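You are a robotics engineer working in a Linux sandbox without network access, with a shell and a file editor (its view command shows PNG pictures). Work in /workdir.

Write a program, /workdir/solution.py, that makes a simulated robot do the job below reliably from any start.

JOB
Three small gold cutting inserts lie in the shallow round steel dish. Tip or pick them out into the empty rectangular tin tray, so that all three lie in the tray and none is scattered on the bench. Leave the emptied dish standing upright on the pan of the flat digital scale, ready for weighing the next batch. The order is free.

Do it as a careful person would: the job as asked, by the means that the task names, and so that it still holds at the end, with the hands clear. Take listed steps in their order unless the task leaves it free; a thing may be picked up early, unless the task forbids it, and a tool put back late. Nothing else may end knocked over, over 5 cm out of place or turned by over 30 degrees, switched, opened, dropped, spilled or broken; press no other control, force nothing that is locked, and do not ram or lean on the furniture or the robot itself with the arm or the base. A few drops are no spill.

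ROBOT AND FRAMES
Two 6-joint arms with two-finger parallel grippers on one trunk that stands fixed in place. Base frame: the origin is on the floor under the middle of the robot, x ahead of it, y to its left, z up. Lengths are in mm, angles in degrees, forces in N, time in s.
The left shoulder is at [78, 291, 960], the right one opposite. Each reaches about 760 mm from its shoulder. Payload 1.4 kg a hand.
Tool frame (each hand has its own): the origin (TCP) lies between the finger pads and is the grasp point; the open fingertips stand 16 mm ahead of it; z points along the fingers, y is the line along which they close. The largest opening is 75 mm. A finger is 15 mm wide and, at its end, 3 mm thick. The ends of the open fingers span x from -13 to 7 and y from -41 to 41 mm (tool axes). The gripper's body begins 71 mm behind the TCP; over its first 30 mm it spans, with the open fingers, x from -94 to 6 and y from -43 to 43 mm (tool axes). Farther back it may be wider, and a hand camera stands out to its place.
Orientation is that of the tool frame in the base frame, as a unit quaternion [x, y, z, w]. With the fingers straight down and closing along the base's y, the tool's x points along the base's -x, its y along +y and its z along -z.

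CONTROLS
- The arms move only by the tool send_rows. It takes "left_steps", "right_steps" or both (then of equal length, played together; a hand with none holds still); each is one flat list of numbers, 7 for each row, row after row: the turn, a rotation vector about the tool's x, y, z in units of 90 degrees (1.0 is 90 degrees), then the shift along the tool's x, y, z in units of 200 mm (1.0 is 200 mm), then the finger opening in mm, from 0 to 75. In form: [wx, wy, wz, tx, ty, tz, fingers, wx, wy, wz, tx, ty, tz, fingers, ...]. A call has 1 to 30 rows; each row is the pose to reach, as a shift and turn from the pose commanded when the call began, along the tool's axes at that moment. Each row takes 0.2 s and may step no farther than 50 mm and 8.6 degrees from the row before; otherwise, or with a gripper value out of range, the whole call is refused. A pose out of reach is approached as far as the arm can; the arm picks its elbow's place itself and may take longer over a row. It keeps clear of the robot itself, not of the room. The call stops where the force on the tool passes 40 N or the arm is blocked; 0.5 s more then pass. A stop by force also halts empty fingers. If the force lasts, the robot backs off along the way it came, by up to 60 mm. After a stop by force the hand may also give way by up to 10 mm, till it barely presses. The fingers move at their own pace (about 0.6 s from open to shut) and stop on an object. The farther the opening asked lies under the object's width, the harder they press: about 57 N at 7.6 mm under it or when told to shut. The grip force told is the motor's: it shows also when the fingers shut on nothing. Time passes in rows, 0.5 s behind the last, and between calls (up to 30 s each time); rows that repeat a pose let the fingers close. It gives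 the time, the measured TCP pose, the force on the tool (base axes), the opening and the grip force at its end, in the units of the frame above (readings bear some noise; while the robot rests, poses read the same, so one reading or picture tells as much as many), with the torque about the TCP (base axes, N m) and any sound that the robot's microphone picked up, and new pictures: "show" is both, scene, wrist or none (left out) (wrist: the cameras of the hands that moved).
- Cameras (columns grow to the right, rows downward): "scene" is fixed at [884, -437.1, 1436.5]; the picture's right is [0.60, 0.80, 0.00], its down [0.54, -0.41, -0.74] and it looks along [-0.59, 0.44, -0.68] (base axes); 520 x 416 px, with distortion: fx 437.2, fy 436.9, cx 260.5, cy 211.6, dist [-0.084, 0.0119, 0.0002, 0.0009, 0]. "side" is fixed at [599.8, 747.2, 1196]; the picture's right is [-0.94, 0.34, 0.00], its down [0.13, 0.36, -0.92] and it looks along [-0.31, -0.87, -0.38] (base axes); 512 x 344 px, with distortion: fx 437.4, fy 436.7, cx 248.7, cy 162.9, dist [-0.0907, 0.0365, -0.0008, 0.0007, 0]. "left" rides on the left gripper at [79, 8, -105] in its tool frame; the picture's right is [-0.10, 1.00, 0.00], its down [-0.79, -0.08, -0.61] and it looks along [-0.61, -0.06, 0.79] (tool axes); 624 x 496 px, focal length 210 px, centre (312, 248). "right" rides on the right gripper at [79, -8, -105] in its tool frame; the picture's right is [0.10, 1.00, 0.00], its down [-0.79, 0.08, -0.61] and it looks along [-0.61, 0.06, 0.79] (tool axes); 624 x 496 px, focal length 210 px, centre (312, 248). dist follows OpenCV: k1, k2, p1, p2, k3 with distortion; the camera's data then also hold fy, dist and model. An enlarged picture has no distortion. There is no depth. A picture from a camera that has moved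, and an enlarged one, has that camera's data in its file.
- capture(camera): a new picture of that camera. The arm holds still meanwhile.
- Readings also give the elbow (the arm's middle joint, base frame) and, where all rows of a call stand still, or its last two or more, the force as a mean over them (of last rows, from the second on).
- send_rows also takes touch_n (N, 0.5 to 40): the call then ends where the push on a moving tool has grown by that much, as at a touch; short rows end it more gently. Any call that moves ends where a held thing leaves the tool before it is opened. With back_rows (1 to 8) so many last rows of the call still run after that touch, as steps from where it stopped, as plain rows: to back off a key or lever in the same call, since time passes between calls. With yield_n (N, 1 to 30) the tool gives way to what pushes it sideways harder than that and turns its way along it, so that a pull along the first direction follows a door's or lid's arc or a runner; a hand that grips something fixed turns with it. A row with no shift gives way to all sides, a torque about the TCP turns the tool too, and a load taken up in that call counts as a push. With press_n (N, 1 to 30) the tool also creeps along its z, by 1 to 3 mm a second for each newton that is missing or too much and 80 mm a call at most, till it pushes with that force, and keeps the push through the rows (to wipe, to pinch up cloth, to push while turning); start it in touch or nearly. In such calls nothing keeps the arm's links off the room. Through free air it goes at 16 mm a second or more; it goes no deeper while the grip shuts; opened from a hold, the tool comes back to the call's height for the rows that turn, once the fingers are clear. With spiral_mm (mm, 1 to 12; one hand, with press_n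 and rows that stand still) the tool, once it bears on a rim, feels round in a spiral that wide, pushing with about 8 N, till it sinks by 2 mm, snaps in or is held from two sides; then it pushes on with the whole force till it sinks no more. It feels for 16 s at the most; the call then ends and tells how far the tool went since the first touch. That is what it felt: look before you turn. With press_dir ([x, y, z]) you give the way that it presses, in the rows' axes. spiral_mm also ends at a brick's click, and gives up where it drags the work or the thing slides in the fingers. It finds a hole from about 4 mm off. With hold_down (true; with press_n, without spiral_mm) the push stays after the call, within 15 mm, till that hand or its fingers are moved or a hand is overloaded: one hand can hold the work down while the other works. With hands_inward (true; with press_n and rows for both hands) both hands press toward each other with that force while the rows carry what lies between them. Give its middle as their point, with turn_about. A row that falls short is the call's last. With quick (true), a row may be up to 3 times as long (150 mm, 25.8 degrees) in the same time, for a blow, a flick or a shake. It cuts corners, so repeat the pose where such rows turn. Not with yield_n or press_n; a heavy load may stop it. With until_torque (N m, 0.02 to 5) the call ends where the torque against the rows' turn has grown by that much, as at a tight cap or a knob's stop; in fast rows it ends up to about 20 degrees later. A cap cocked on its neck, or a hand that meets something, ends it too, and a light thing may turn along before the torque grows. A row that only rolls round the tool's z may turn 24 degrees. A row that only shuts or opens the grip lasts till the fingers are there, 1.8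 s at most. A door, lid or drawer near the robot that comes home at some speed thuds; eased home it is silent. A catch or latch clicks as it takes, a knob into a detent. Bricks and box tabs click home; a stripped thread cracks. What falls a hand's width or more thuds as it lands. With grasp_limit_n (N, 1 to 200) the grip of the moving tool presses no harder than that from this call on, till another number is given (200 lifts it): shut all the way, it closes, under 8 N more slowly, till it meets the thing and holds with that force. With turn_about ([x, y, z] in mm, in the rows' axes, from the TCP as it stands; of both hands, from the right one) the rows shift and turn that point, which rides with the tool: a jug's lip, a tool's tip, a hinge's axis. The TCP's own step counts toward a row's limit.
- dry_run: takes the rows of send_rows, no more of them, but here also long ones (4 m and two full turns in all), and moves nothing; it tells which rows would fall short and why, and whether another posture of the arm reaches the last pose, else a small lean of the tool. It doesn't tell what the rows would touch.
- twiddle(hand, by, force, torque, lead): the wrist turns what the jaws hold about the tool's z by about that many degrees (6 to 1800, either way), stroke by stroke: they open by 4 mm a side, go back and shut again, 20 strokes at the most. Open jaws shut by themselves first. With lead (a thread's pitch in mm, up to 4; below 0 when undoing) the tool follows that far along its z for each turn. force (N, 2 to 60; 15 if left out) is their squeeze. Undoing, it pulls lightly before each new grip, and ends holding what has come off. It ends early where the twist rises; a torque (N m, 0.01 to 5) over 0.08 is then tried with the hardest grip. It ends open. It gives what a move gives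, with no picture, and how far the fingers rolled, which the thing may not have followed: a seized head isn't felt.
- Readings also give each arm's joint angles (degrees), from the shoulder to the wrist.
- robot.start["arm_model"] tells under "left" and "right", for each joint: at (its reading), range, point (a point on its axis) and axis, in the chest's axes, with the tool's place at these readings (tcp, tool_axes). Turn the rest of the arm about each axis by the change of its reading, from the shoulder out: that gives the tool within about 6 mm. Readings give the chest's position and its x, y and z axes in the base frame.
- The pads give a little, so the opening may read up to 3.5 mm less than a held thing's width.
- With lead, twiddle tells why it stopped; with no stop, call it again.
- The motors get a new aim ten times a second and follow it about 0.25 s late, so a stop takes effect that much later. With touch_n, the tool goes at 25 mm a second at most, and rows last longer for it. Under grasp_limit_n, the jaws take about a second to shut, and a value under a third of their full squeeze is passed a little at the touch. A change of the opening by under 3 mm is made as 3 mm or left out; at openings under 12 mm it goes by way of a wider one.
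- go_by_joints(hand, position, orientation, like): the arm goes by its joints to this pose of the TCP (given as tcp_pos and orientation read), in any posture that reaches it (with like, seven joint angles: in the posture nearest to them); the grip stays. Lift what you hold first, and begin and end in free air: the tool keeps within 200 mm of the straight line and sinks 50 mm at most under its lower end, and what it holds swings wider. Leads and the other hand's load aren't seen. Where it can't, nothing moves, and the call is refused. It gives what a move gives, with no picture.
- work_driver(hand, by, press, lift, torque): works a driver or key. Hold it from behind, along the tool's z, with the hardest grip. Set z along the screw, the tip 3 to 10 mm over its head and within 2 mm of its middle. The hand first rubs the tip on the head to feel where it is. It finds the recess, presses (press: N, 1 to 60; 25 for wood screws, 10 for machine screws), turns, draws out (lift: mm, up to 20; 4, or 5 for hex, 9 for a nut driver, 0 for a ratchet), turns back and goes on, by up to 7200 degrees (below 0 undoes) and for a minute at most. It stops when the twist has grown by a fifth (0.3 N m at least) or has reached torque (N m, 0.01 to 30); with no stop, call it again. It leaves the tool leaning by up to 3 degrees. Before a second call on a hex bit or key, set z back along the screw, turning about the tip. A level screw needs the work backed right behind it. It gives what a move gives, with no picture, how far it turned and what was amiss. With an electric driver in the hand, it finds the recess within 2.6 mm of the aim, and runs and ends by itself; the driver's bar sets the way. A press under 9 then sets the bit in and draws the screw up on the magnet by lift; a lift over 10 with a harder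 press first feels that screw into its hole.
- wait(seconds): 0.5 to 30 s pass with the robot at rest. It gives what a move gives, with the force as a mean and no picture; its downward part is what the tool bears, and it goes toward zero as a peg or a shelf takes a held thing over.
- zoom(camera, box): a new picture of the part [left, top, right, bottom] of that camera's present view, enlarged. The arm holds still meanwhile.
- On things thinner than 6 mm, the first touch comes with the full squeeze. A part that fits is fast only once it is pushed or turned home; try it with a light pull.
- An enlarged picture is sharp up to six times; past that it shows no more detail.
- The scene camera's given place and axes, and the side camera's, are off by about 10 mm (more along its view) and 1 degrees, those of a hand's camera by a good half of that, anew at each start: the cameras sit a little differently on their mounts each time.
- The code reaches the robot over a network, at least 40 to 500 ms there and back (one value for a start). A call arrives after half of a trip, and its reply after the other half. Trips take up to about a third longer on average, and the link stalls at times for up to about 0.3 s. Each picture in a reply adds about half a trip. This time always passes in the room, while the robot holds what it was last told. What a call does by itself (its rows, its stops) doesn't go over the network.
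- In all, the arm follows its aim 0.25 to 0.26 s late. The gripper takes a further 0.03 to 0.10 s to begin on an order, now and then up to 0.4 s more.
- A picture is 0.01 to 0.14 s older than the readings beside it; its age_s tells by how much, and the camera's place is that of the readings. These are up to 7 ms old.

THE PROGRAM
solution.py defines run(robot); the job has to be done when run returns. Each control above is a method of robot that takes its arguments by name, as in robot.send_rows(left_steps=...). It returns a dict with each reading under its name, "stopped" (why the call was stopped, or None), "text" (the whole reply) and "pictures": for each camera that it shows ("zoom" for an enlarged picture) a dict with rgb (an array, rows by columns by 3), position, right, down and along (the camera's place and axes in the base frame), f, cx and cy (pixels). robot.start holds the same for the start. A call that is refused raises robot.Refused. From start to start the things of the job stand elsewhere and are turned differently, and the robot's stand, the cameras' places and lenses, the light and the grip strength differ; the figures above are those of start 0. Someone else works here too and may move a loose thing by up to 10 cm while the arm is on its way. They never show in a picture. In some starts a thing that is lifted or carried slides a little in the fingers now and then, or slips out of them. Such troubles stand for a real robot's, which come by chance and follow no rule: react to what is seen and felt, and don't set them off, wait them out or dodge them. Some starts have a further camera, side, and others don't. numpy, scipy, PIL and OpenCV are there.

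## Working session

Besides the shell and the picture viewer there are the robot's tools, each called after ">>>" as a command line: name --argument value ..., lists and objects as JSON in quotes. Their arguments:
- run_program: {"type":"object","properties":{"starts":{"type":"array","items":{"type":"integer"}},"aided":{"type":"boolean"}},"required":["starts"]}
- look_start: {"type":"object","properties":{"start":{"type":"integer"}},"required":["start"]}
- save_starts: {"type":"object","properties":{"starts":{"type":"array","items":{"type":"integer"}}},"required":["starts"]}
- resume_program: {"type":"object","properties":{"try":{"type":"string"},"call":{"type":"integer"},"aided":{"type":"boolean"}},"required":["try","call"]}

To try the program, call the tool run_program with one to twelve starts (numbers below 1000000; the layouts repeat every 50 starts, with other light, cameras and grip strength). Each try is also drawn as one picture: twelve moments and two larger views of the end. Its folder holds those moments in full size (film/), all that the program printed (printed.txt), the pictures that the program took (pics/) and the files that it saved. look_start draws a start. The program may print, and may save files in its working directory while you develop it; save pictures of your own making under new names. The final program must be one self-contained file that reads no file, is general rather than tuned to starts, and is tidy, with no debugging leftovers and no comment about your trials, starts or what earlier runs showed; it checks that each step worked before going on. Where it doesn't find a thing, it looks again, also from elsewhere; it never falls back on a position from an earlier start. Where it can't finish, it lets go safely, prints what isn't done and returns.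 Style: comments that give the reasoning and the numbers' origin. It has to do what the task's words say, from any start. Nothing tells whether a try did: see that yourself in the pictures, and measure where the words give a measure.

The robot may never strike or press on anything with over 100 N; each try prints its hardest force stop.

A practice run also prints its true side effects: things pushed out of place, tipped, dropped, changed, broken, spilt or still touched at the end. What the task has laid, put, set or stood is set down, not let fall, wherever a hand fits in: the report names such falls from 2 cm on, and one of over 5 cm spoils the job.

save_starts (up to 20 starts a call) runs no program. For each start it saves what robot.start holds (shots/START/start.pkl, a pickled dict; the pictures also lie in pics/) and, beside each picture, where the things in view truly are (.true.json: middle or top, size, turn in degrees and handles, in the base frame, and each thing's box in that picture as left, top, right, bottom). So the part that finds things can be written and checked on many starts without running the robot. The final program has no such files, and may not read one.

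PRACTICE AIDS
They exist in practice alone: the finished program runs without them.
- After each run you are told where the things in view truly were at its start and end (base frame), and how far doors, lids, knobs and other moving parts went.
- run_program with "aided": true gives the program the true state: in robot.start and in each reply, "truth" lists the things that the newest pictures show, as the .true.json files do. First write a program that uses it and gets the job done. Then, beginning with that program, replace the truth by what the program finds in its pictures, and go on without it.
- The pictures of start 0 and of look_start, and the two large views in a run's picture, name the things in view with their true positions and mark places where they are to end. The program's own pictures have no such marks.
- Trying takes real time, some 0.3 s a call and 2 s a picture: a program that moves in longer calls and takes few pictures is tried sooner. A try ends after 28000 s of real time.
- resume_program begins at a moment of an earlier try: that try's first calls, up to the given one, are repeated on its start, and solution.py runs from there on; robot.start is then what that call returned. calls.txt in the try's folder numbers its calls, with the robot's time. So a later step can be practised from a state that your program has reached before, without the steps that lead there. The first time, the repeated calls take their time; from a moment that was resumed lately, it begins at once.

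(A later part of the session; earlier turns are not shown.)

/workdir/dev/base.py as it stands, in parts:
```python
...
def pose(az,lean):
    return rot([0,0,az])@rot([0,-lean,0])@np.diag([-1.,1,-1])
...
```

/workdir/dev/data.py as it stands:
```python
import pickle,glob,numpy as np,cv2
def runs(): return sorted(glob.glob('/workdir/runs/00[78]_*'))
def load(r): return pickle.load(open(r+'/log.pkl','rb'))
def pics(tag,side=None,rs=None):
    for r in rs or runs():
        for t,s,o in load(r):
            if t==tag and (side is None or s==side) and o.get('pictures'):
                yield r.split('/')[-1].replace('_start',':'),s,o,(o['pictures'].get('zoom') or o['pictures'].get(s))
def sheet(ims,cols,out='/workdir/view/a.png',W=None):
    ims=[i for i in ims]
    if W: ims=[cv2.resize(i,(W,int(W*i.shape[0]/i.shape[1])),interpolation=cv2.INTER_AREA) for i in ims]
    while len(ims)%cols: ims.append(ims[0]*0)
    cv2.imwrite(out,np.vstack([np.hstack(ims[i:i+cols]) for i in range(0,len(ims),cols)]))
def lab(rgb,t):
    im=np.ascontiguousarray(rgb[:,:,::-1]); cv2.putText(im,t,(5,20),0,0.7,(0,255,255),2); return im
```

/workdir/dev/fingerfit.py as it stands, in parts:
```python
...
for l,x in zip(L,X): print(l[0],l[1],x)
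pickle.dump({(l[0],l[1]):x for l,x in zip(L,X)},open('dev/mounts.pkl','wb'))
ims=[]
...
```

```bash
cd /workdir; mkdir -p parts; cat > parts/p1_vision.py <<'EOF'
import cv2
import numpy as np
from scipy.ndimage import map_coordinates, maximum_filter
from scipy.signal import correlate
from scipy.spatial.transform import Rotation

BENCH = 780.
TIP = np.array([0, 0, 16.])


def turn(degrees):
    return Rotation.from_rotvec(degrees, degrees=True).as_matrix()


def turn_of(matrix):
    return Rotation.from_matrix(matrix).as_rotvec(degrees=True)


def unit(angle):
    return np.array([np.cos(np.radians(angle)), np.sin(np.radians(angle)), 0])


def ring(length, width, corner, z, x=0, y=0, step=4):
    """A rounded rectangle as short segments: an array [segment, end, xyz]."""
    angles = np.concatenate([np.linspace(q, q + 90, 16) for q in (0, 90, 180, 270)] + [[0]])
    signs = np.vstack([np.repeat([[1, 1], [-1, 1], [-1, -1], [1, -1]], 16, 0), [1, 1]])
    flat = signs * [length / 2 - corner, width / 2 - corner] + corner * unit_rows(angles) + [x, y]
    return segments(np.c_[flat, np.full(len(flat), z)], step)


def unit_rows(angles):
    return np.c_[np.cos(np.radians(angles)), np.sin(np.radians(angles))]


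def segments(corners, step):
    way = np.r_[0, np.cumsum(np.linalg.norm(np.diff(corners, axis=0), axis=1))]
    at = np.arange(step / 2, way[-1], step)[:, None] + [-0.1, 0.1]
    return np.stack([np.interp(at, way, column) for column in corners.T], -1)


SHAPES = {
    'dish': [ring(147, 147, 73.5, 42), ring(117, 117, 58.5, 14, step=6)],
    'tray': [ring(189, 114, 12, 18), ring(170, 96, 8, 3, step=10)],
    'scale': [np.vstack([ring(220, 170, 18, 18), ring(24, 24, 12, 18, -86, -55, 2)])],
}
YAWS = {'dish': [0], 'tray': range(0, 180, 5), 'scale': range(0, 360, 5)}


def placed(points, pose):
    return points @ turn([0, 0, pose[3]]).T + pose[:3]


def sample(image, pixels):
    return map_coordinates(image, [pixels[..., 1], pixels[..., 0]], order=1, mode='constant')


def gradient(image):
    return (cv2.Sobel(image, cv2.CV_32F, 1, 0) + 1j * cv2.Sobel(image, cv2.CV_32F, 0, 1)) / 8


def log_colours(rgb, blur):
    return np.log(cv2.GaussianBlur(rgb.astype(np.float32), (0, 0), blur) + 12)


def smooth(field, blur):
    return cv2.GaussianBlur(field.real, (0, 0), blur) + 1j * cv2.GaussianBlur(field.imag, (0, 0), blur)


def edge_field(rgb, blur=0.8):
    colours = log_colours(rgb, blur)
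    field = gradient(colours.mean(2)) ** 2 + gradient(colours[..., 0] - colours[..., 2]) ** 2
    field = smooth(field, 0.8)
    strength = np.sqrt(np.abs(field)) + 1e-9
    return field / (strength * (strength + 0.02))


def normals(pixels):
    along = (pixels[..., 1, :] - pixels[..., 0, :]) @ [1, 1j]
    return -1j * along / (np.abs(along) + 1e-12)


def fingers(opening):
    corners = np.array([[-25, 0, -9], [-6, 0, 15], [5.5, 0, 16], [5.5, 3, 16], [7, 5.6, -5]]) + [0, opening / 2, 0]
    return np.vstack([segments(corners, 1), segments(corners[::-1] * [1, -1, 1], 1)])


class View:
    def __init__(self, picture, tip, axes, mount, opening):
        self.rgb, self.f = picture['rgb'], picture['f']
        self.centre = np.array([picture['cx'], picture['cy']]) - 0.5
        self.tip, self.axes, self.mount = tip, axes, mount
        roof = [[90, 110, -70], [9, 6, 17], [9, -6, 17], [90, -110, -70]]
        left, right = self.tool_pixels(np.array([[7, -opening / 2 - 5, 17], [7, opening / 2 + 5, 17]]))
        rows, columns = np.indices(self.rgb.shape[:2])
        aside = np.maximum(np.maximum(left[0] - columns, columns - right[0]), 0)
        self.free = (rows < np.interp(columns, *np.array([left, right]).T) + 0.8 * aside).astype(np.float32)
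        self.free[:3] = self.free[-3:] = self.free[:, :3] = self.free[:, -3:] = 0
        self.edges = edge_field(self.rgb) * self.free

    def tool_pixels(self, points):
        seen = (points - self.mount[0]) @ self.mount[1].T
        return seen[..., :2] / np.maximum(seen[..., 2:], 1) * self.f + self.centre

    def corrected(self, error):
        return self.tip + [0, 0, error[2]], turn([error[0], error[1], 0]) @ self.axes

    def pixels(self, points, error=(0, 0, 0)):
        tip, axes = self.corrected(error)
        return self.tool_pixels((points - tip) @ axes + TIP)

    @property
    def eye(self):
        return self.tip + self.axes @ (self.mount[0] - TIP)

    def plan(self, middle, half, z, step, error=(0, 0, 0)):
        ticks = np.arange(-int(half / step), int(half / step) + 1) * step
        x, y = np.meshgrid(middle[0] + ticks, middle[1] + ticks)
        points = np.stack([x, y, np.full_like(x, z)], -1)
        pixels = self.pixels(points, error).astype(np.float32)
        return points, cv2.remap(self.rgb, pixels, None, cv2.INTER_LINEAR), cv2.remap(self.free, pixels, None, cv2.INTER_NEAREST)

    def support(self, name, pose, error=(0, 0, 0)):
        pixels = self.pixels(placed(np.vstack(SHAPES[name]), pose), error)
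        normal = normals(pixels)
        across = np.stack([normal.real, normal.imag], -1)
        match = np.max([(sample(self.edges, pixels[:, 0] + d * across) / normal ** 2).real for d in (-1, 0, 1)], 0)
        return match.sum() / max(sample(self.free, pixels[:, 0]).sum(), 0.6 * len(match))

    def fit(self, poses, doubt, error=(0, 0, 0), reaches=(10, 7, 5, 3, 2, 2)):
        shapes = [np.vstack(SHAPES[name]) for name in poses]
        spread = np.r_[doubt, np.tile([30, 30, 0.01, 20], len(poses))]
        guess = np.r_[0, 0, 0, np.ravel(list(poses.values()))].astype(float)
        state = np.r_[error, guess[3:]]

        def model(state):
            return np.vstack([placed(s, pose) for s, pose in zip(shapes, state[3:].reshape(-1, 4))])

        for reach in reaches:
            points = model(state)
            pixels = self.pixels(points, state)
            normal = normals(pixels)
            across = np.stack([normal.real, normal.imag], -1)
            scale = self.f / np.linalg.norm(points[:, 0] - self.eye, axis=1)
            scale = np.maximum(scale, 0.8)
            offsets = np.linspace(-reach, reach, 41)
            probes = pixels[:, :1] + (scale[:, None] * offsets)[..., None] * across[:, None]
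            match = np.maximum((sample(self.edges, probes) / normal[:, None] ** 2).real, 0)
            best = np.argmax(match * np.exp(-0.5 * (offsets / reach) ** 2), 1)
            miss, weight = offsets[best], match[np.arange(len(best)), best]
            slopes = np.stack([((self.pixels(model(state + d), state + d) - pixels)[:, 0] * across).sum(1) * 100 / scale
                               for d in np.diag(spread) / 100], 1)
            change = np.zeros(len(state))
            for _ in range(4):
                trust = 0.1 * weight / (1 + ((miss - slopes @ change) / (0.35 * reach)) ** 2)
                change = np.linalg.solve(slopes.T @ (slopes * trust[:, None]) + np.eye(len(state)),
                                         slopes.T @ (trust * miss) - (state - guess) / spread)
            state += change * spread
        return dict(zip(poses, state[3:].reshape(-1, 4))), state[:3]

    def candidates(self, name, near, reach, error, count):
        step, maps = 3., []
        layers = []
        for outline in SHAPES[name]:
            points, rgb, free = self.plan(near, reach + 120, near[2] + outline[0, 0, 2], step, error)
            layers.append((outline, smooth(edge_field(rgb) * cv2.erode(free, np.ones((7, 7))), 1.)))
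        for yaw in YAWS[name]:
            total = 0
            for outline, field in layers:
                flat = (outline @ turn([0, 0, yaw]).T)[..., :2] / step + 50
                template = np.zeros((101, 101), np.complex64)
                np.add.at(template, tuple(np.round(flat[:, 0, ::-1].T).astype(int)), normals(flat) ** 2)
                total = total + correlate(field, template, 'same', 'fft').real
            maps.append(total)
        maps = np.array(maps) * (np.linalg.norm(points[..., :2] - near[:2], axis=-1) < reach)
        peaks = np.argwhere((maps == maximum_filter(maps, (3, 7, 7), mode='wrap')) & (maps > 0))
        peaks = sorted(peaks, key=lambda peak: -maps[tuple(peak)])[:count]
        return [(maps[k, i, j], np.r_[points[i, j, :2], near[2], YAWS[name][k]], error) for k, i, j in peaks]

    def search(self, name, near, reach, doubt):
        tilts = (-5, -2.5, 0, 2.5, 5) if doubt[0] > 2 else (0,)
        found = [c for a in tilts for b in tilts for c in self.candidates(name, near, reach, (a, b, 0), 8 // min(len(tilts), 4))]
        fits = [self.fit({name: pose}, doubt, error) for _, pose, error in sorted(found, key=lambda c: -c[0])[:8]]
        return sorted([(self.support(name, poses[name], error), poses[name], error) for poses, error in fits], key=lambda r: -r[0])


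def calibrate(view, opening):
    """Where the camera really sits on the hand, from the dark fingertips in its picture."""
    outline, (place, axes) = fingers(opening), view.mount
    best = np.zeros(3)
    slope = None
    for span, step, blur in ((16, 1, 1.2), (1.5, 0.25, 0.7)):
        slope = gradient(log_colours(view.rgb, blur * view.f / 210).mean(2))
        ticks = np.arange(-span, span + step / 2, step)
        shifts = best + np.stack(np.meshgrid(ticks, ticks, 2 * ticks[abs(ticks) < 0.7 * span]), -1).reshape(-1, 3) @ axes
        outward = (sample(slope, view.tool_pixels(outline[:, 0] - shifts[:, None])) / normals(view.tool_pixels(outline))).real
        scores = (outward / (np.abs(outward) + 0.06)).mean(1)
        best = shifts[scores.argmax()]
    return place + best, scores.max()
EOF
cat > dev/off.py <<'EOF'
import sys,time; sys.path[:0]=['/workdir/dev','/workdir/parts']
from data import *
from p1_vision import *
np.set_printoptions(precision=1,suppress=True,linewidth=200)
NAMES={'steel parts dish':'dish','tin tray':'tray','parts scale':'scale'}
def frame(s,o):
    R=Rotation.from_quat(o[s+'_orientation']).as_matrix(); return np.array(o[s+'_tcp_pos'])+R@TIP,R
def mount0(st,s):
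    tip,R=frame(s,st); p=st['pictures'][s]
    return R.T@(p['position']-tip)+TIP, np.array([p['right'],p['down'],p['along']])@R
def truth(o):
    T={}
    for t in o['truth']:
        if 'centre' in t and t['name'] in NAMES:
            n=NAMES[t['name']]; T[n]=np.array([*t['centre'][:2],t['centre'][2]-t['size'][2]/2,t['yaw']+(90 if n=='scale' else 0)])
    return T
def draw(v,poses,err=(0,0,0),t=''):
    im=lab(v.rgb,t); im[v.free<.5]//=2
    for n,p in poses.items():
        for u in v.pixels(placed(np.vstack(SHAPES[n]),p),err)[:,0]:
            if abs(u).max()<3000: cv2.circle(im,tuple(int(round(a)) for a in u),0,(0,0,255),-1)
    return im
EOF
python3 - <<'EOF'
import sys; sys.path.insert(0,'dev')
from off import *
M=pickle.load(open('dev/mounts.pkl','rb'))
for r in runs():
    L=load(r); st=L[0][2]; n=r.split('/')[-1].replace('_start',':')
    for s in('right','left'):
        m=mount0(st,s); out=[]
        for t,ss,o in L:
            if ss==s and t in('survey','tips','survey2'):
                p=o['pictures'].get('zoom') or o['pictures'][s]; t0=time.time()
                v=View(p,*frame(s,o),m,o[s+'_width']); c,sc=calibrate(v,o[s+'_width']); out+=[c-m[0],'%.2f'%sc]
        print(n,s,*out,M[n,s],'%.1f'%(time.time()-t0))
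print([t for t in st['truth'] if t['name'] in NAMES])
EOF
```

```text
007:1 right [ 3.1 -0.3  1.7] 0.80 [ 3.2 -0.3  1.2] 0.63 [ 3.4 -0.3  1.3] 0.81 [ 2.2 -0.3 -2.  -0.6] 0.4
007:1 left [-7.9  7.8  8.4] 0.79 [-8.   7.8  7.7] 0.63 [-7.9  7.8  8.4] 0.78 [-8.   8.2  4.6 -0.6] 0.6
007:2 right [ 0.3 -4.6  0.6] 0.82 [ 0.2 -4.5  0.5] 0.63 [ 0.3 -4.6  0.6] 0.82 [-0.8 -3.9 -3.8  0.6] 0.4
007:2 left [ 2.6 -6.5 -2.9] 0.80 [ 2.4 -6.6 -4.3] 0.65 [ 2.6 -6.5 -2.9] 0.80 [ 1.6 -7.  -8.2 -0.1] 0.4
007:3 right [-6.  -6.2 11. ] 0.83 [-6.2 -6.2 10.9] 0.64 [-6.3 -6.2 11.4] 0.83 [-7.3 -6.8  7.6  0.4] 0.5
007:3 left [-5.9  5.5  8.5] 0.81 [-6.   5.7  7.8] 0.64 [-6.3  5.4  9.5] 0.81 [-6.6  5.7  4.5 -0.2] 0.4
007:5 right [13.6  5.  -5.1] 0.81 [13.4  5.  -5.2] 0.63 [13.6  5.  -5.1] 0.80 [12.6  4.9 -9.1  0.7] 0.4
007:5 left [-6.7  0.9  3.1] 0.83 [-6.4  0.9  2.7] 0.63 [-6.4  0.9  2.7] 0.85 [-6.3  1.  -1.1 -0.4] 0.4
008:10 right [-2.4 -1.5  7.8] 0.83 [-2.3 -1.5  7.2] 0.63 [-2.6 -1.5  7.6] 0.83 [-3.3 -1.3  3.5 -0.1] 0.4
008:10 left [5.1 0.2 2. ] 0.80 [5.1 0.2 0.8] 0.64 [5.2 0.2 1.5] 0.80 [ 4.8 -0.3 -3.5 -0.2] 0.5
008:12 right [ 0.9 -2.6 -6. ] 0.83 [ 0.7 -2.6 -6.2] 0.65 [ 0.5 -2.6 -5.1] 0.82 [ 0.  -2.9 -9.4 -0.2] 0.4
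008:12 left [1.  4.9 0.5] 0.83 [ 0.9  5.1 -0.2] 0.64 [ 1.1  4.9 -0. ] 0.82 [ 0.8  5.2 -3.9 -0.7] 0.5
008:16 right [-5.3  0.3  2.8] 0.83 [-5.3  0.3  1.6] 0.66 [-5.3  0.3  2.8] 0.82 [-6.5  0.2 -1.   0.1] 0.5
008:16 left [-4.5 -0.2  2.9] 0.74 [-4.2 -0.2  1.8] 0.56 [-4.5 -0.2  2.9] 0.73 [-5.4  0.4 -1.3 -0.6] 0.4
008:17 right [-4.3 -2.1  1.2] 0.83 [-4.2 -2.1  0.7] 0.64 [-4.3 -2.1  1.2] 0.83 [-5.2 -2.1 -3.1 -0.4] 0.4
008:17 left [-2.4 -3.  -1.4] 0.85 [-2.4 -3.  -1.4] 0.66 [-2.7 -3.  -1. ] 0.85 [-2.6 -3.4 -5.4 -0.2] 0.5
008:21 right [ 1.2  0.1 -3.5] 0.82 [ 1.3  0.1 -4.1] 0.62 [ 1.   0.2 -3.7] 0.81 [ 0.6 -0.1 -7.6  0.1] 0.4
008:21 left [-2.5 -0.7 -0.7] 0.83 [-2.4 -0.7 -1.3] 0.66 [-2.4 -0.7 -1.3] 0.83 [-3.1 -0.2 -3.9 -0.1] 0.4
008:27 right [ 1.2 -5.1 -1.8] 0.87 [ 1.  -5.1 -2. ] 0.69 [ 0.9 -5.1 -1.4] 0.86 [-0.3 -4.5 -6.   0.4] 0.5
008:27 left [ 5.6  1.3 -0. ] 0.77 [ 5.5  1.6 -0.7] 0.56 [ 5.7  1.6 -0.6] 0.77 [ 4.5  2.  -4.4 -0.7] 0.4
008:4 right [5.  2.5 0.5] 0.83 [4.8 2.5 0.3] 0.64 [5.3 2.5 0.1] 0.82 [ 3.4  2.1 -3.3  0.4] 0.4
008:4 left [-0.2  1.5 -3.2] 0.81 [-0.1  1.5 -3.7] 0.62 [ 0.2  1.5 -4.1] 0.83 [ 0.2  1.  -7.5 -0.6] 0.5
008:51 right [ 1.1 -3.4  1.8] 0.79 [ 1.2 -3.4  0.5] 0.63 [ 1.3 -3.4  1.2] 0.80 [ 0.  -3.5 -2.5 -0.3] 0.4
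008:51 left [-10.6  -4.8   8.5] 0.83 [-10.5  -4.8   8. ] 0.65 [-10.3  -4.8   8.1] 0.82 [-11.2  -4.6   4.1  -0.6] 0.4
008:6 right [ 4.1  3.1 -2.8] 0.79 [ 4.2  3.1 -4.6] 0.64 [ 4.4  3.1 -3.2] 0.79 [ 3.2  2.8 -8.6  0.2] 0.5
008:6 left [-0.9 -0.3  9.4] 0.83 [-0.9 -0.3  9.4] 0.63 [-0.4 -0.3  9.1] 0.82 [-0.7 -1.   4.7  0.6] 0.5
008:8 right [ 1.7 -1.2 -8.1] 0.84 [ 1.6 -1.2 -8.8] 0.66 [ 1.7 -1.2 -8.1] 0.84 [  0.8  -0.9 -12.4  -0.4] 0.5
008:8 left [ 5.8 -4.7 -0.3] 0.83 [ 5.6 -4.7 -0.5] 0.65 [ 5.7 -4.7  0.2] 0.82 [ 4.8 -5.  -3.8  0.2] 0.5
[{'name': 'tin tray', 'top': [517.0, -284.0, 783.0], 'size': [170.0, 96.0], 'yaw': -58.0}, {'name': 'steel parts dish', 'centre': [480.0, -20.0, 801.0], 'size': [150.0, 146.0, 42.0], 'yaw': -90.0, 'tilt': 0, 'foot_top_z': [780.0, 822.0]}, {'name': 'parts scale', 'centre': [450.0, 180.0, 789.0], 'size': [170.0, 220.0, 18.0], 'yaw': -90.0, 'tilt': 0, 'foot_top_z': [780.0, 798.0]}, {'name': 'tin tray', 'centre': [517.0, -284.0, 789.0], 'size': [190.0, 115.0, 18.0], 'yaw': -58.0, 'tilt': 0, 'foot_top_z': [780.0, 798.0]}]
```

```bash
cd /workdir; cat > dev/t1.py <<'EOF'
from off import *
ims=[]; OUT={}; side=sys.argv[1]
for r in runs():
    L=load(r); st=L[0][2]; n=r.split('/')[-1].replace('_start',':')
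    for s in(side,):
        m=mount0(st,s); o=[o for t,ss,o in L if ss==s and t=='survey'][0]; p=o['pictures'][s]; T=truth(o); t0=time.time()
        v=View(p,*frame(s,o),m,o[s+'_width']); m=(calibrate(v,o[s+'_width'])[0],m[1]); v=View(p,*frame(s,o),m,o[s+'_width'])
        R=v.search('dish',np.array([480,-20,780.]),220,(4,4,6)); sc,pose,err=R[0]
        other=[x[0] for x in R if np.linalg.norm(x[1][:2]-pose[:2])>25]
        line='%s dish %.2f/%.2f %s err %s'%(n,sc,max(other+[0]),(pose-T['dish'])[:2],err)
        poses={'dish':pose}; tip,ax=v.corrected(err); v2=View(p,tip,ax,m,o[s+'_width'])
        for name,near in(('tray',[470,-270,780.]),('scale',[450,180,780.])):
            R=v2.search(name,np.array(near),240,(1.5,1.5,3)); sc,pose,e=R[0]
            other=[x[0] for x in R if np.linalg.norm(x[1][:2]-pose[:2])>25]
            line+=' | %s %.2f/%.2f %s'%(name,sc,max(other+[0]),(pose-T.get(name,pose*0))[[0,1,3]]); 
            if sc>.3: poses[name]=pose
        poses,err=v.fit(poses,(4,4,6),err)
        print(line,'| joint',err,*[(poses[k]-T[k])[[0,1,3]] for k in poses if k in T],'%.1f'%(time.time()-t0))
        ims.append(draw(v,poses,err,n)[:300]); OUT[n]=(m,err,poses,v)
sheet(ims,3); pickle.dump(OUT,open('dev/first_%s.pkl'%side,'wb'))
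EOF
python3 dev/t1.py right
```

```text
007:1 dish 0.82/0.65 [-4.   3.4] err [-5.1  0.9  0.7] | tray 0.82/0.42 [5.8 1.4 2.1] | scale 0.83/0.57 [-7.3  4.6  1.4] | joint [-3.8  1.9 -2.8] [-6.3  7.4 98.3] [0.6 7.6 1.7] [-8.2  5.8  1. ] 1.9
007:2 dish 0.80/0.00 [ 2.1 -4.2] err [ 0.2 -3.3  3.5] | tray 0.86/0.44 [ -0.1  -1.6 179.1] | scale 0.81/0.52 [ 4.4 -6.1 -0.6] | joint [ 0.4 -2.8  2.6] [-0.5 -4.  98.5] [ -0.4  -2.1 179.1] [ 3.8 -6.  -0.8] 1.8
007:3 dish 0.82/0.00 [-0.3 -5.6] err [-2.8  0.3 -2.2] | tray 0.69/0.60 [ -5.1  -1.3 178.9] | scale 0.74/0.65 [ -1.5 -10.3  -0.2] | joint [-2.  -0.2 -4.5] [  0.5  -3.5 103.7] [ -5.5   2.  178.7] [ -0.7 -10.   -1. ] 2.0
007:5 dish 0.78/0.00 [ 3.6 -7.8] err [ 0.4 -2.9  2.5] | tray 0.86/0.51 [ -5.5  -9.3 177.9] | scale 0.84/0.52 [ 16.   -9.1 357.1] | joint [ 0.  -3.1  5.3] [ 4.6 -7.6 95.7] [ -4.5  -8.9 177.9] [ 16.2  -8.9 357.3] 1.9
008:10 dish 0.82/0.00 [8.6 0.6] err [-3.3  1.6  1.1] | tray 0.88/0.57 [  4.5   4.  178.3] | scale 0.77/0.57 [14.2  1.6  0.6] | joint [-2.9  1.9  4.5] [ 8.7  6.5 97.3] [  7.8   4.3 179.2] [14.7  1.6 -0.5] 1.8
008:12 dish 0.82/0.60 [ 8.3 -7.1] err [-0.9  2.7  0.5] | tray 0.88/0.49 [ -4.7   1.1 175.8] | scale 0.83/0.51 [ 23.5  -5.3 355.7] | joint [-0.4  1.6 -1. ] [12.1 -4.1 93.9] [ -1.9   2.3 176.1] [ 24.2  -5.4 356.1] 2.0
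008:16 dish 0.84/0.00 [11.  -5.1] err [-4.5  2.8 -4.6] | tray 0.60/0.43 [  0.3   1.1 177. ] | scale 0.75/0.45 [19.3 -7.9 -2.7] | joint [-3.   2.9 -7.3] [10.9  0.1 90.5] [ -1.6   6.6 176.5] [22.9 -2.9 -3.9] 2.1
008:17 dish 0.79/0.00 [ 4.4 -9.4] err [-0.6 -1.6  3.3] | tray 0.86/0.35 [ 0.3 -7.1 -0.2] | scale 0.78/0.50 [16.8 -6.1 -1.3] | joint [ 0.1 -2.3  4.1] [ 7.5 -4.2 97.6] [ 2.5 -3.6 -1.1] [17.7 -5.6 -1.3] 1.9
008:21 dish 0.80/0.58 [ 9.6 -8.6] err [-2.9 -0.4  0. ] | tray 0.89/0.43 [-3.6 -8.  -3. ] | scale 0.81/0.54 [ 24.   -5.5 356.2] | joint [-2.4 -0.4  1.3] [10.7 -4.  98.1] [-3.6 -5.8 -3.5] [ 23.7  -4.6 356.2] 1.8
008:27 dish 0.81/0.00 [-2.3 -2.5] err [-1.1  0.6 -2.3] | tray 0.89/0.52 [  3.2  -2.5 181.6] | scale 0.69/0.48 [-1.8 -5.   1.9] | joint [-0.4 -0.  -2.8] [ -0.3   0.8 114.1] [  5.4  -0.  181.8] [-2.2 -3.4  1.5] 2.0
008:4 dish 0.82/0.00 [ 1.2 -2.4] err [-1.9  0.2 -2.7] | tray 0.76/0.46 [ -5.7   4.9 178.6] | scale 0.82/0.49 [10.5 -1.1 -1. ] | joint [-0.9 -0.2 -3.9] [  2.    0.8 106. ] [ -4.6   6.5 178.3] [10.2 -0.1 -1. ] 1.8
008:51 dish 0.79/0.65 [-3.7  6.1] err [-4.7  1.8 -0.5] | tray 0.82/0.44 [5.6 3.4 2.1] | scale 0.79/0.52 [-9.1  5.1  1.1] | joint [-4.2  2.2 -2.8] [-6.4  6.6 99.3] [1.  7.7 1.8] [-9.6  4.3  1. ] 1.7
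008:6 dish 0.80/0.00 [-3.7 -5.3] err [-0.6 -0.  -1.3] | tray 0.63/0.48 [ 4.1 -6.4  1.8] | scale 0.78/0.49 [-1.7 -7.1  1.1] | joint [-0.2 -0.5  1.6] [ -0.7  -1.7 100.3] [ 5.9 -3.2  1.6] [-2.5 -5.7  1. ] 1.9
008:8 dish 0.80/0.00 [ 4.5 -6.4] err [-2.3  0.4 -0.7] | tray 0.88/0.49 [ -4.5  -3.7 177.7] | scale 0.80/0.50 [ 18.7  -4.5 357.3] | joint [-1.1 -0.  -1.6] [  7.   -0.7 104.7] [ -3.7  -1.4 177.6] [ 18.   -1.5 357.4] 1.8
```

View /workdir/view/a.png

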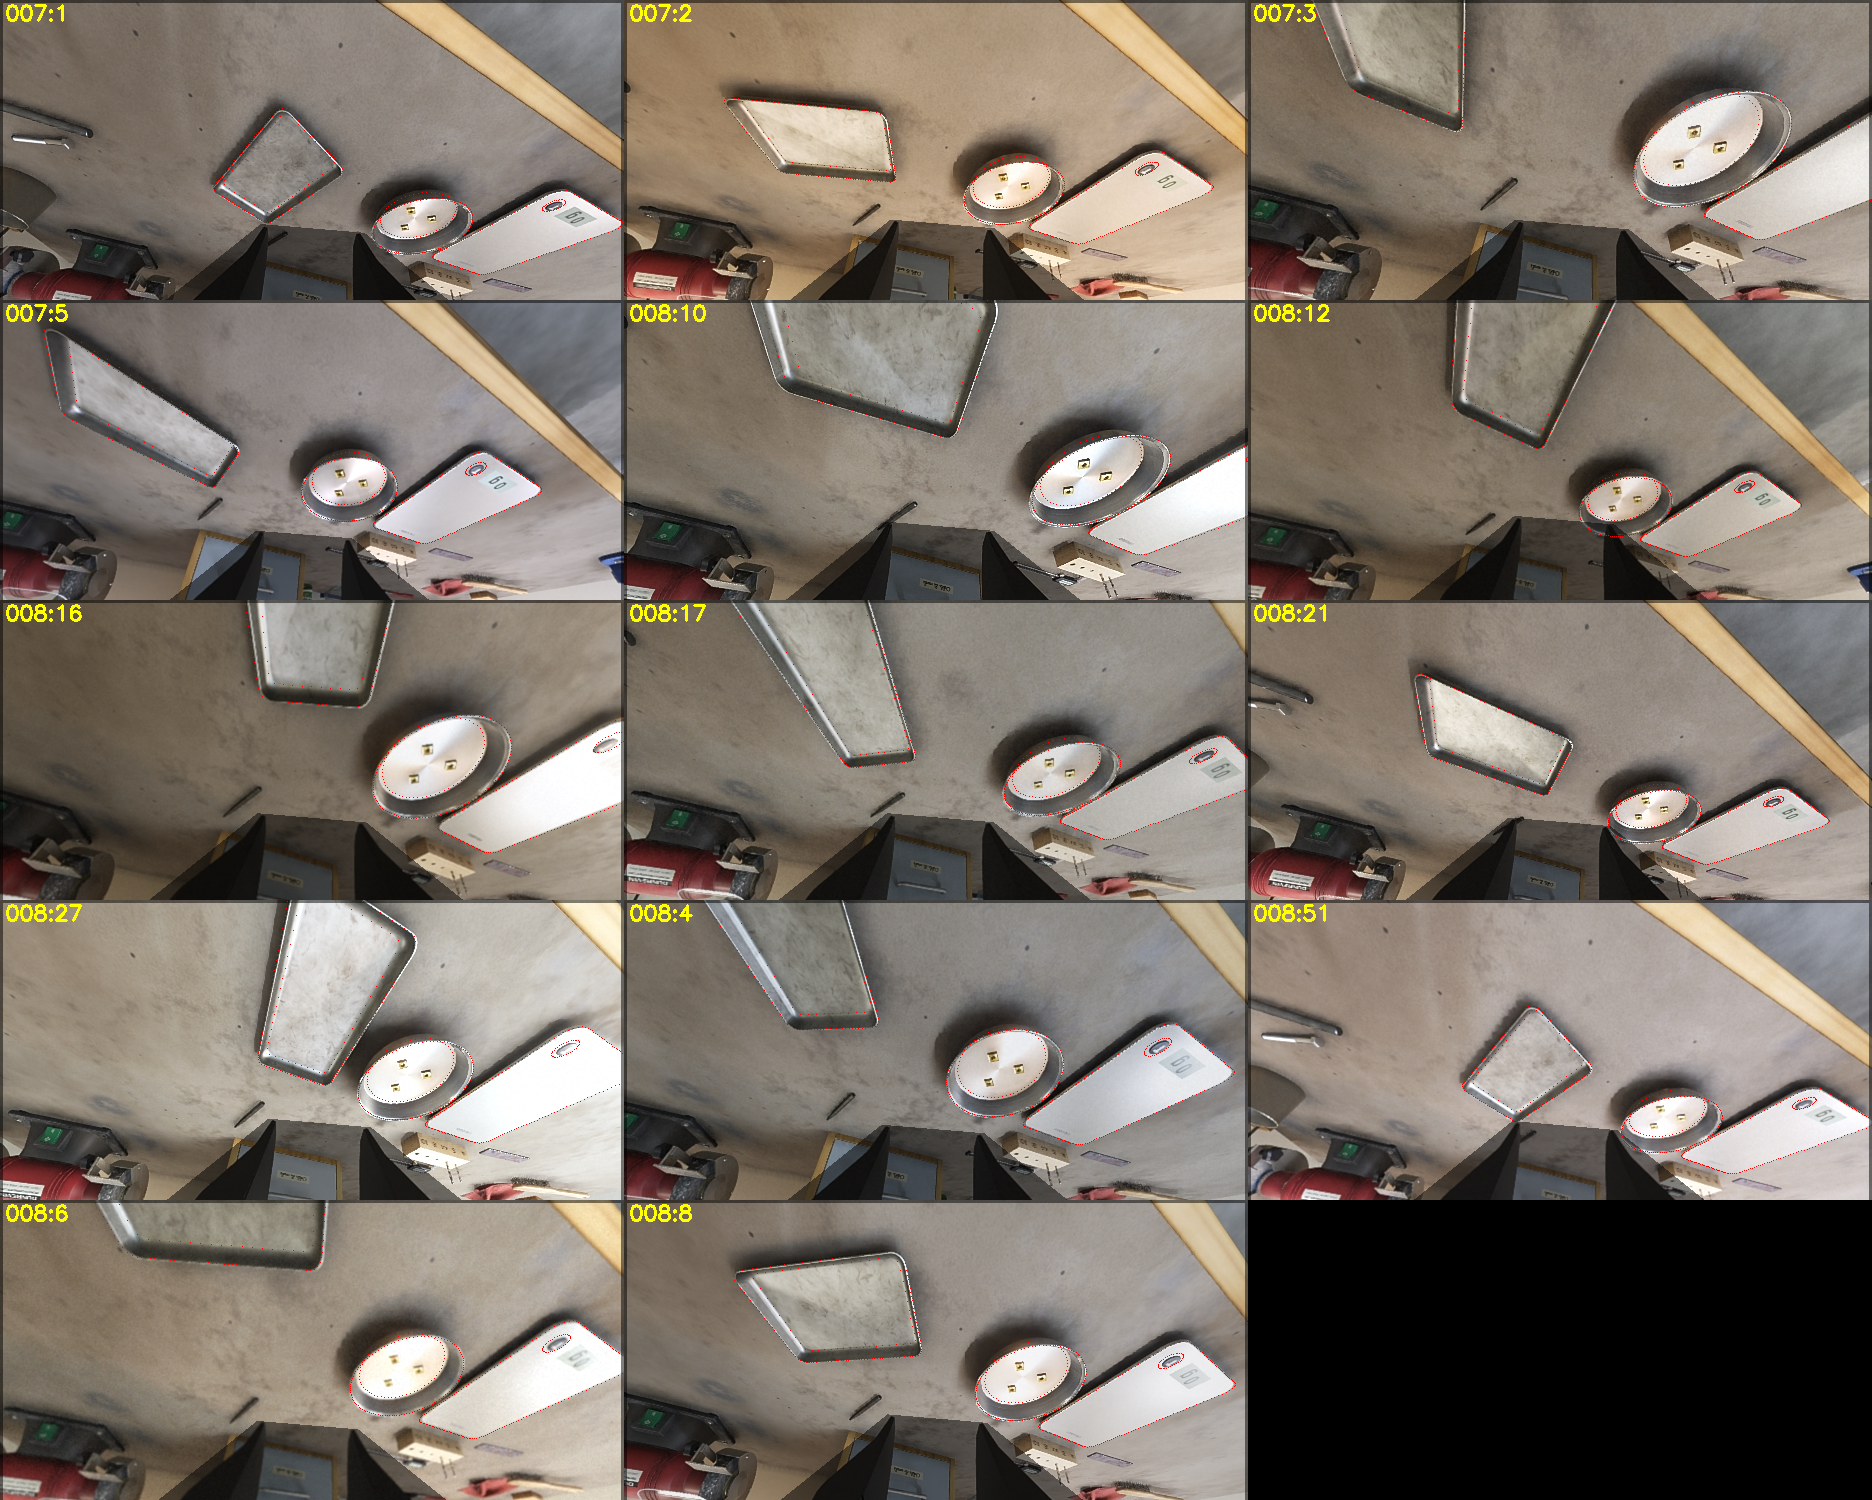

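```bash
cd /workdir; cat > dev/t2.py <<'EOF'
from off import *
F=pickle.load(open('dev/first_right.pkl','rb'))
acc={}
def add(key,v,err,pose,z,half=125,step=.5):
    t=np.arange(-half,half+.1,step); x,y=np.meshgrid(t,t); P=placed(np.stack([x,y,np.full_like(x,z)],-1),pose)
    u=v.pixels(P,err).astype(np.float32); im=cv2.remap(v.rgb,u,None,cv2.INTER_CUBIC).astype(float); w=cv2.remap(v.free,u,None,cv2.INTER_NEAREST)[...,None]
    a=acc.setdefault(key,[0,0]); a[0]=a[0]+im*w; a[1]=a[1]+w
for n,(m,err,poses,v) in F.items():
    d=poses['dish'].copy(); d[3]=0
    add('dish42',v,err,d,42); add('dish14',v,err,d,14); add('scale',v,err,poses['scale'],18); add('tray18',v,err,poses['tray'],18); add('tray3',v,err,poses['tray'],3)
FL=pickle.load(open('dev/first_left.pkl','rb'))
for n,(m,err,poses,v) in FL.items():
    if 'scale' in poses and n in('007:2','007:5','008:4','008:12','008:27'): add('scaleL',v,err,poses['scale'],18)
ims=[]
for k,(a,w) in acc.items():
    im=lab((a/np.maximum(w,1)).clip(0,255).astype(np.uint8),k)
    for t in range(-120,121,10):
        for c in (250,): 
            L=6 if t%50==0 else 2
            cv2.line(im,(250+2*t,c-L),(250+2*t,c+L),(0,0,255),1); cv2.line(im,(c-L,250+2*t),(c+L,250+2*t),(0,0,255),1)
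    ims.append(im)
sheet(ims,3)
EOF
python3 dev/t1.py left; cp view/a.png view/b.png; python3 dev/t2.py
```

```text
007:1 dish 0.71/0.00 [-0.2  7.6] err [ 1.4 -3.4  2.1] | tray 0.78/0.35 [-7.5  7.6 -3.2] | scale 0.77/0.46 [ 8.7  4.6 -1.2] | joint [-0.2 -1.7  4.4] [-3.3  1.4 90.7] [-9.1  4.9 -2.4] [ 6.5  1.5 -1. ] 2.2
007:2 dish 0.77/0.00 [ 2.  11.8] err [ 0.2 -3.4  3. ] | tray 0.73/0.41 [  4.4  26.4 182.5] | scale 0.73/0.42 [1.1 7.6 0.8] | joint [-0.4 -1.6  5.9] [-1.1  8.8 82.2] [ -0.8  23.2 182.8] [-0.6  6.6  0.8] 1.9
007:3 dish 0.76/0.00 [-2.4 -3.6] err [2.7 4.  0.2] | tray 0.75/0.42 [-17.    7.6 354.3] | scale 0.65/0.52 [ 12.8  -3.7 357.2] | joint [ 1.4  3.1 -4.7] [-1.  -5.5 81.5] [-12.1   4.6 352.6] [ 15.7  -4.6 356.9] 1.8
007:5 dish 0.82/0.00 [-4.2  8.1] err [ 0.4 -1.9  0.5] | tray 0.80/0.50 [ -3.3  14.5 181. ] | scale 0.82/0.48 [ 1.8 -0.2  0.4] | joint [ 0.6 -1.6  7.4] [-0.3  3.8 81.1] [ -1.6  10.1 180.3] [1.1 2.9 0.5] 1.9
008:10 dish 0.77/0.00 [ 2.7 -1.5] err [ 3.9 -1.6  2.9] | tray 0.72/0.38 [  4.6   3.9 179.1] | scale 0.51/0.42 [ 79.5  -3.5 182.8] | joint [ 3.2 -1.3  1. ] [ 1.5 -3.3 89. ] [  4.7   1.9 179.1] [ 74.6  -3.6 182.2] 1.9
008:12 dish 0.77/0.64 [ 0.4 12.9] err [-1.2 -5.5  4.7] | tray 0.71/0.45 [  8.9  20.7 177.2] | scale 0.72/0.46 [ 5.5  9.4 -0.3] | joint [-1.7 -3.7 10.9] [-0.7  8.6 84. ] [  3.5  13.  179.5] [ 3.1  7.5 -0.4] 1.9
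008:16 dish 0.77/0.00 [-2.6 -3.1] err [2.7 1.  1.3] | tray 0.76/0.54 [ -2.2   3.6 180.4] | scale 0.61/0.45 [-0.7 -2.6 -0.2] | joint [2.9 1.1 1.8] [-3.  -1.7 87.3] [ -2.9   3.3 180.6] [-1.2 -1.6 -0.2] 2.0
008:17 dish 0.77/0.00 [-2.1  6.7] err [-0.7 -1.3  2.3] | tray 0.79/0.35 [-1.7 12.7  1.7] | scale 0.69/0.48 [-0.9  6.4  0.2] | joint [-0.5 -0.8  6.7] [-1.8  5.  88.9] [-1.7 13.7  1.5] [-3.7  4.9  0.4] 1.9
008:21 dish 0.80/0.65 [-3.2  8.6] err [ 0.  -3.   2.7] | tray 0.80/0.42 [ 2.1 14.1  0. ] | scale 0.79/0.49 [-1.4  7.9  0.5] | joint [ 0.2 -2.9  6.3] [-0.5  7.  88.5] [ 1.5 13.9 -0.2] [-1.7  6.9  0.5] 2.0
008:27 dish 0.77/0.00 [-3.2 -2.7] err [2.6 1.4 0.4] | tray 0.76/0.49 [  1.6  -4.2 177.7] | scale 0.70/0.49 [ 2.8 -2.4 -0.5] | joint [2.3 0.7 0.8] [-0.5 -5.5 90.4] [  1.3  -3.2 177.7] [ 3.4 -3.3 -0.6] 1.7
008:4 dish 0.77/0.65 [  3.4 -11.2] err [ 4.5  5.1 -0.4] | tray 0.77/0.43 [  3.3  -5.8 182.7] | scale 0.79/0.56 [-0.3 -9.4  1.3] | joint [ 4.8  4.3 -2.3] [ 4.3 -7.8 85.6] [  4.4  -4.9 182. ] [ 0.6 -9.2  1.2] 1.8
008:51 dish 0.76/0.00 [-5.8  4. ] err [ 0.9 -2.4  2.5] | tray 0.83/0.35 [-15.6   4.8  -2.9] | scale 0.77/0.47 [10.1  2.  -1.9] | joint [ 0.1 -2.6  4.1] [-4.   0.2 88.9] [-13.6   3.4  -2.8] [10.4  0.9 -2.1] 1.9
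008:6 dish 0.76/0.00 [-3.5  2.7] err [-0.9 -1.9  4.5] | tray 0.75/0.41 [-9.3  9.6 -0.4] | scale 0.72/0.46 [ 7.7  3.  -1.4] | joint [-0.7 -1.7  7.3] [-3.2  1.3 90.5] [-8.5  9.9 -0.5] [ 5.3  3.5 -1.2] 2.0
008:8 dish 0.75/0.00 [ 2.8 14.1] err [-0.5 -2.8  2.9] | tray 0.76/0.40 [  6.9  19.1 181.9] | scale 0.65/0.46 [ 4.2 10.2  0.5] | joint [-1.  -1.9  6.9] [ 2.9  8.7 94.9] [  6.6  17.1 181.9] [1.6 8.7 0.9] 1.9
```

View /workdir/view/a.png

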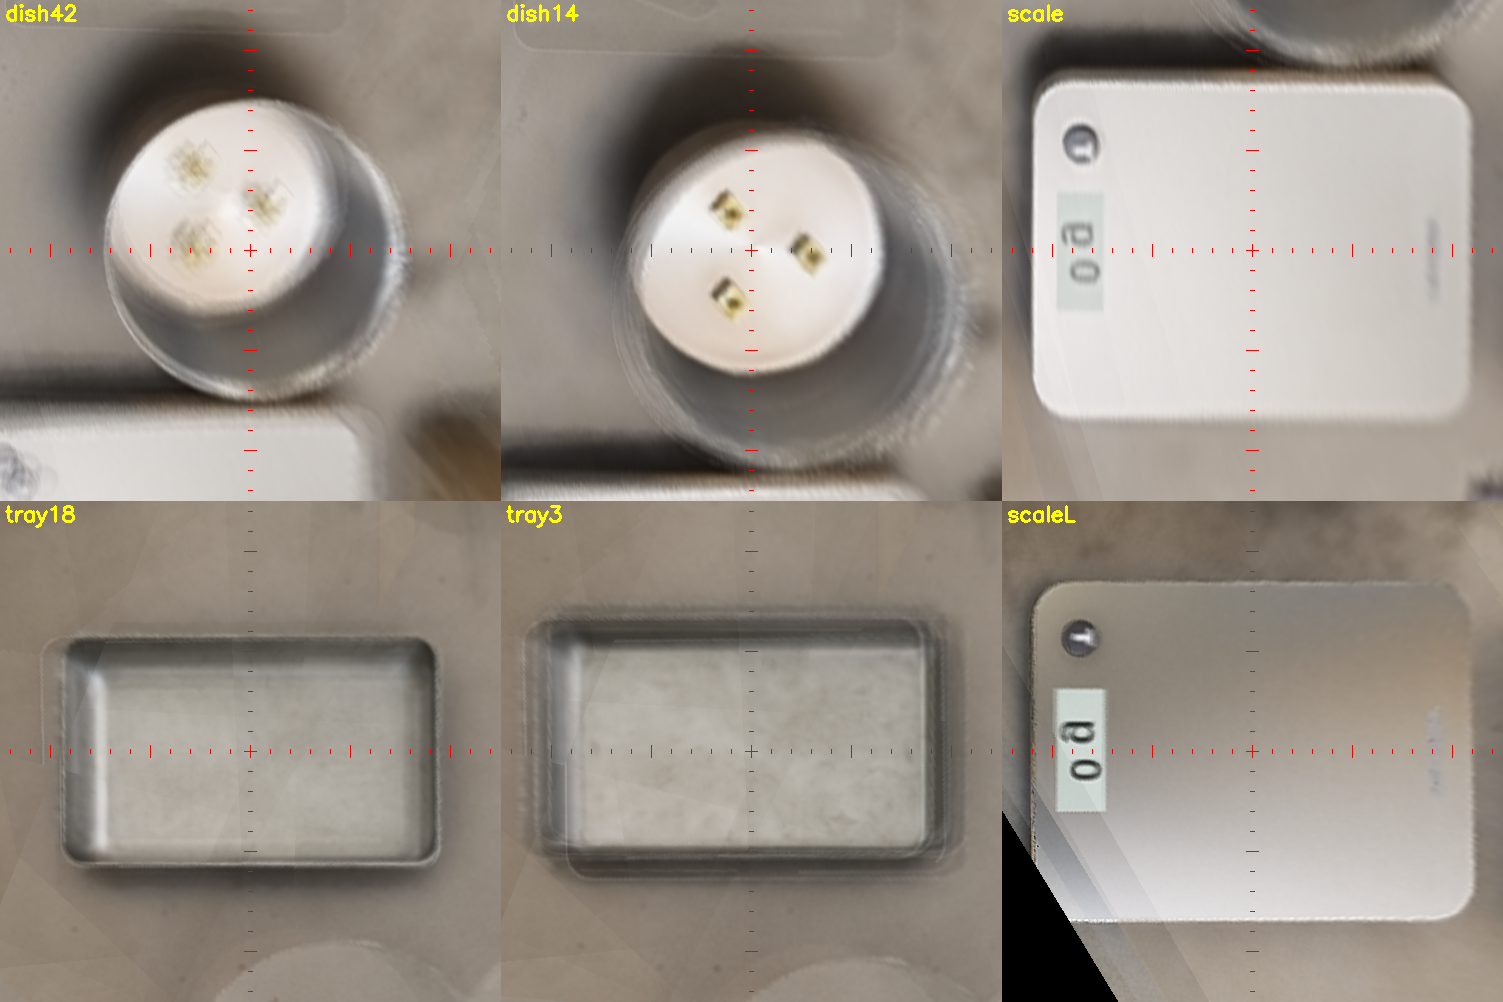

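```bash
cd /workdir; sed -i "s/ring(24, 24, 12, 18, -86, -55, 2)/ring(19, 19, 9.5, 18, -86, -56, 2), ring(24, 61, 1, 18, -86, 0, 3)/" parts/p1_vision.py
cat > dev/t3.py <<'EOF'
from off import *
F=pickle.load(open('dev/first_right.pkl','rb'))
S=[]
for r in runs():
    L=load(r); n=r.split('/')[-1].replace('_start',':'); m,err,poses,v0=F[n]
    skew=v0.axes.T@v0.corrected(err)[1]
    for k,(t,s,o) in enumerate(L):
        if t=='hoverz':
            tip,R=frame(s,o); v=View(o['pictures']['zoom'],tip+[0,0,err[2]],R@skew,m,o[s+'_width'])
            low=[x for x in L[k:] if x[0]=='lowz'][0][2]; tl,Rl=frame(s,low); apex=(tl+Rl@skew@[5.5,0,0])[2]
            S.append((n,v,poses['dish'],794-apex-err[2]))
pickle.dump(S,open('dev/hov.pkl','wb'))
for rr,rf,zf in [(73.5,58.5,14),(73.5,61,14),(73.5,62,14),(73.5,63,14),(73.5,64,14),(73.5,62,12),(73.5,62,16),(73.5,63,16),(74.5,63,14),(74.5,64,14),(72.5,62,14)]:
    SHAPES['dish']=[ring(2*rr,2*rr,rr,42),ring(2*rf,2*rf,rf,zf,step=6)]; out=[]
    for n,v,pose,dz in S:
        p,e=v.fit({'dish':pose},(3,3,8),reaches=(16,12,8,5,3,2,1.5,1.5)); out.append([v.support('dish',p['dish'],e)*100,*e[:2],e[2]-dz])
    out=np.array(out); print(rr,rf,zf,np.median(out,0),out.std(0))
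EOF
python3 dev/t3.py
```

```text
73.5 58.5 14 [66.1 -0.5  0.4  1.2] [10.7  1.   1.   4.3]
73.5 61 14 [79.5 -0.4  0.1 -0.1] [13.9  0.7  0.9  4. ]
73.5 62 14 [80.6 -0.5  0.1  0.7] [13.7  0.8  0.9  3.8]
73.5 63 14 [84.1 -0.5  0.1  1.7] [13.7  0.8  0.8  3.4]
73.5 64 14 [81.5 -0.5  0.2  3.9] [12.6  0.7  0.8  3.6]
73.5 62 12 [82.8 -0.8  0.3 -0.1] [13.7  0.7  0.8  3.8]
73.5 62 16 [81.6 -0.1 -0.1  1.7] [14.1  0.8  0.8  3.8]
73.5 63 16 [80.4 -0.  -0.2  3.6] [12.7  0.8  0.8  3.5]
74.5 63 14 [80.8 -0.3  0.   2.2] [14.3  0.9  0.9  3.8]
74.5 64 14 [84.3 -0.5  0.1  3.2] [14.   0.9  0.8  3.8]
72.5 62 14 [84.9 -0.6  0.1 -0.1] [13.4  0.7  0.8  3.5]
```

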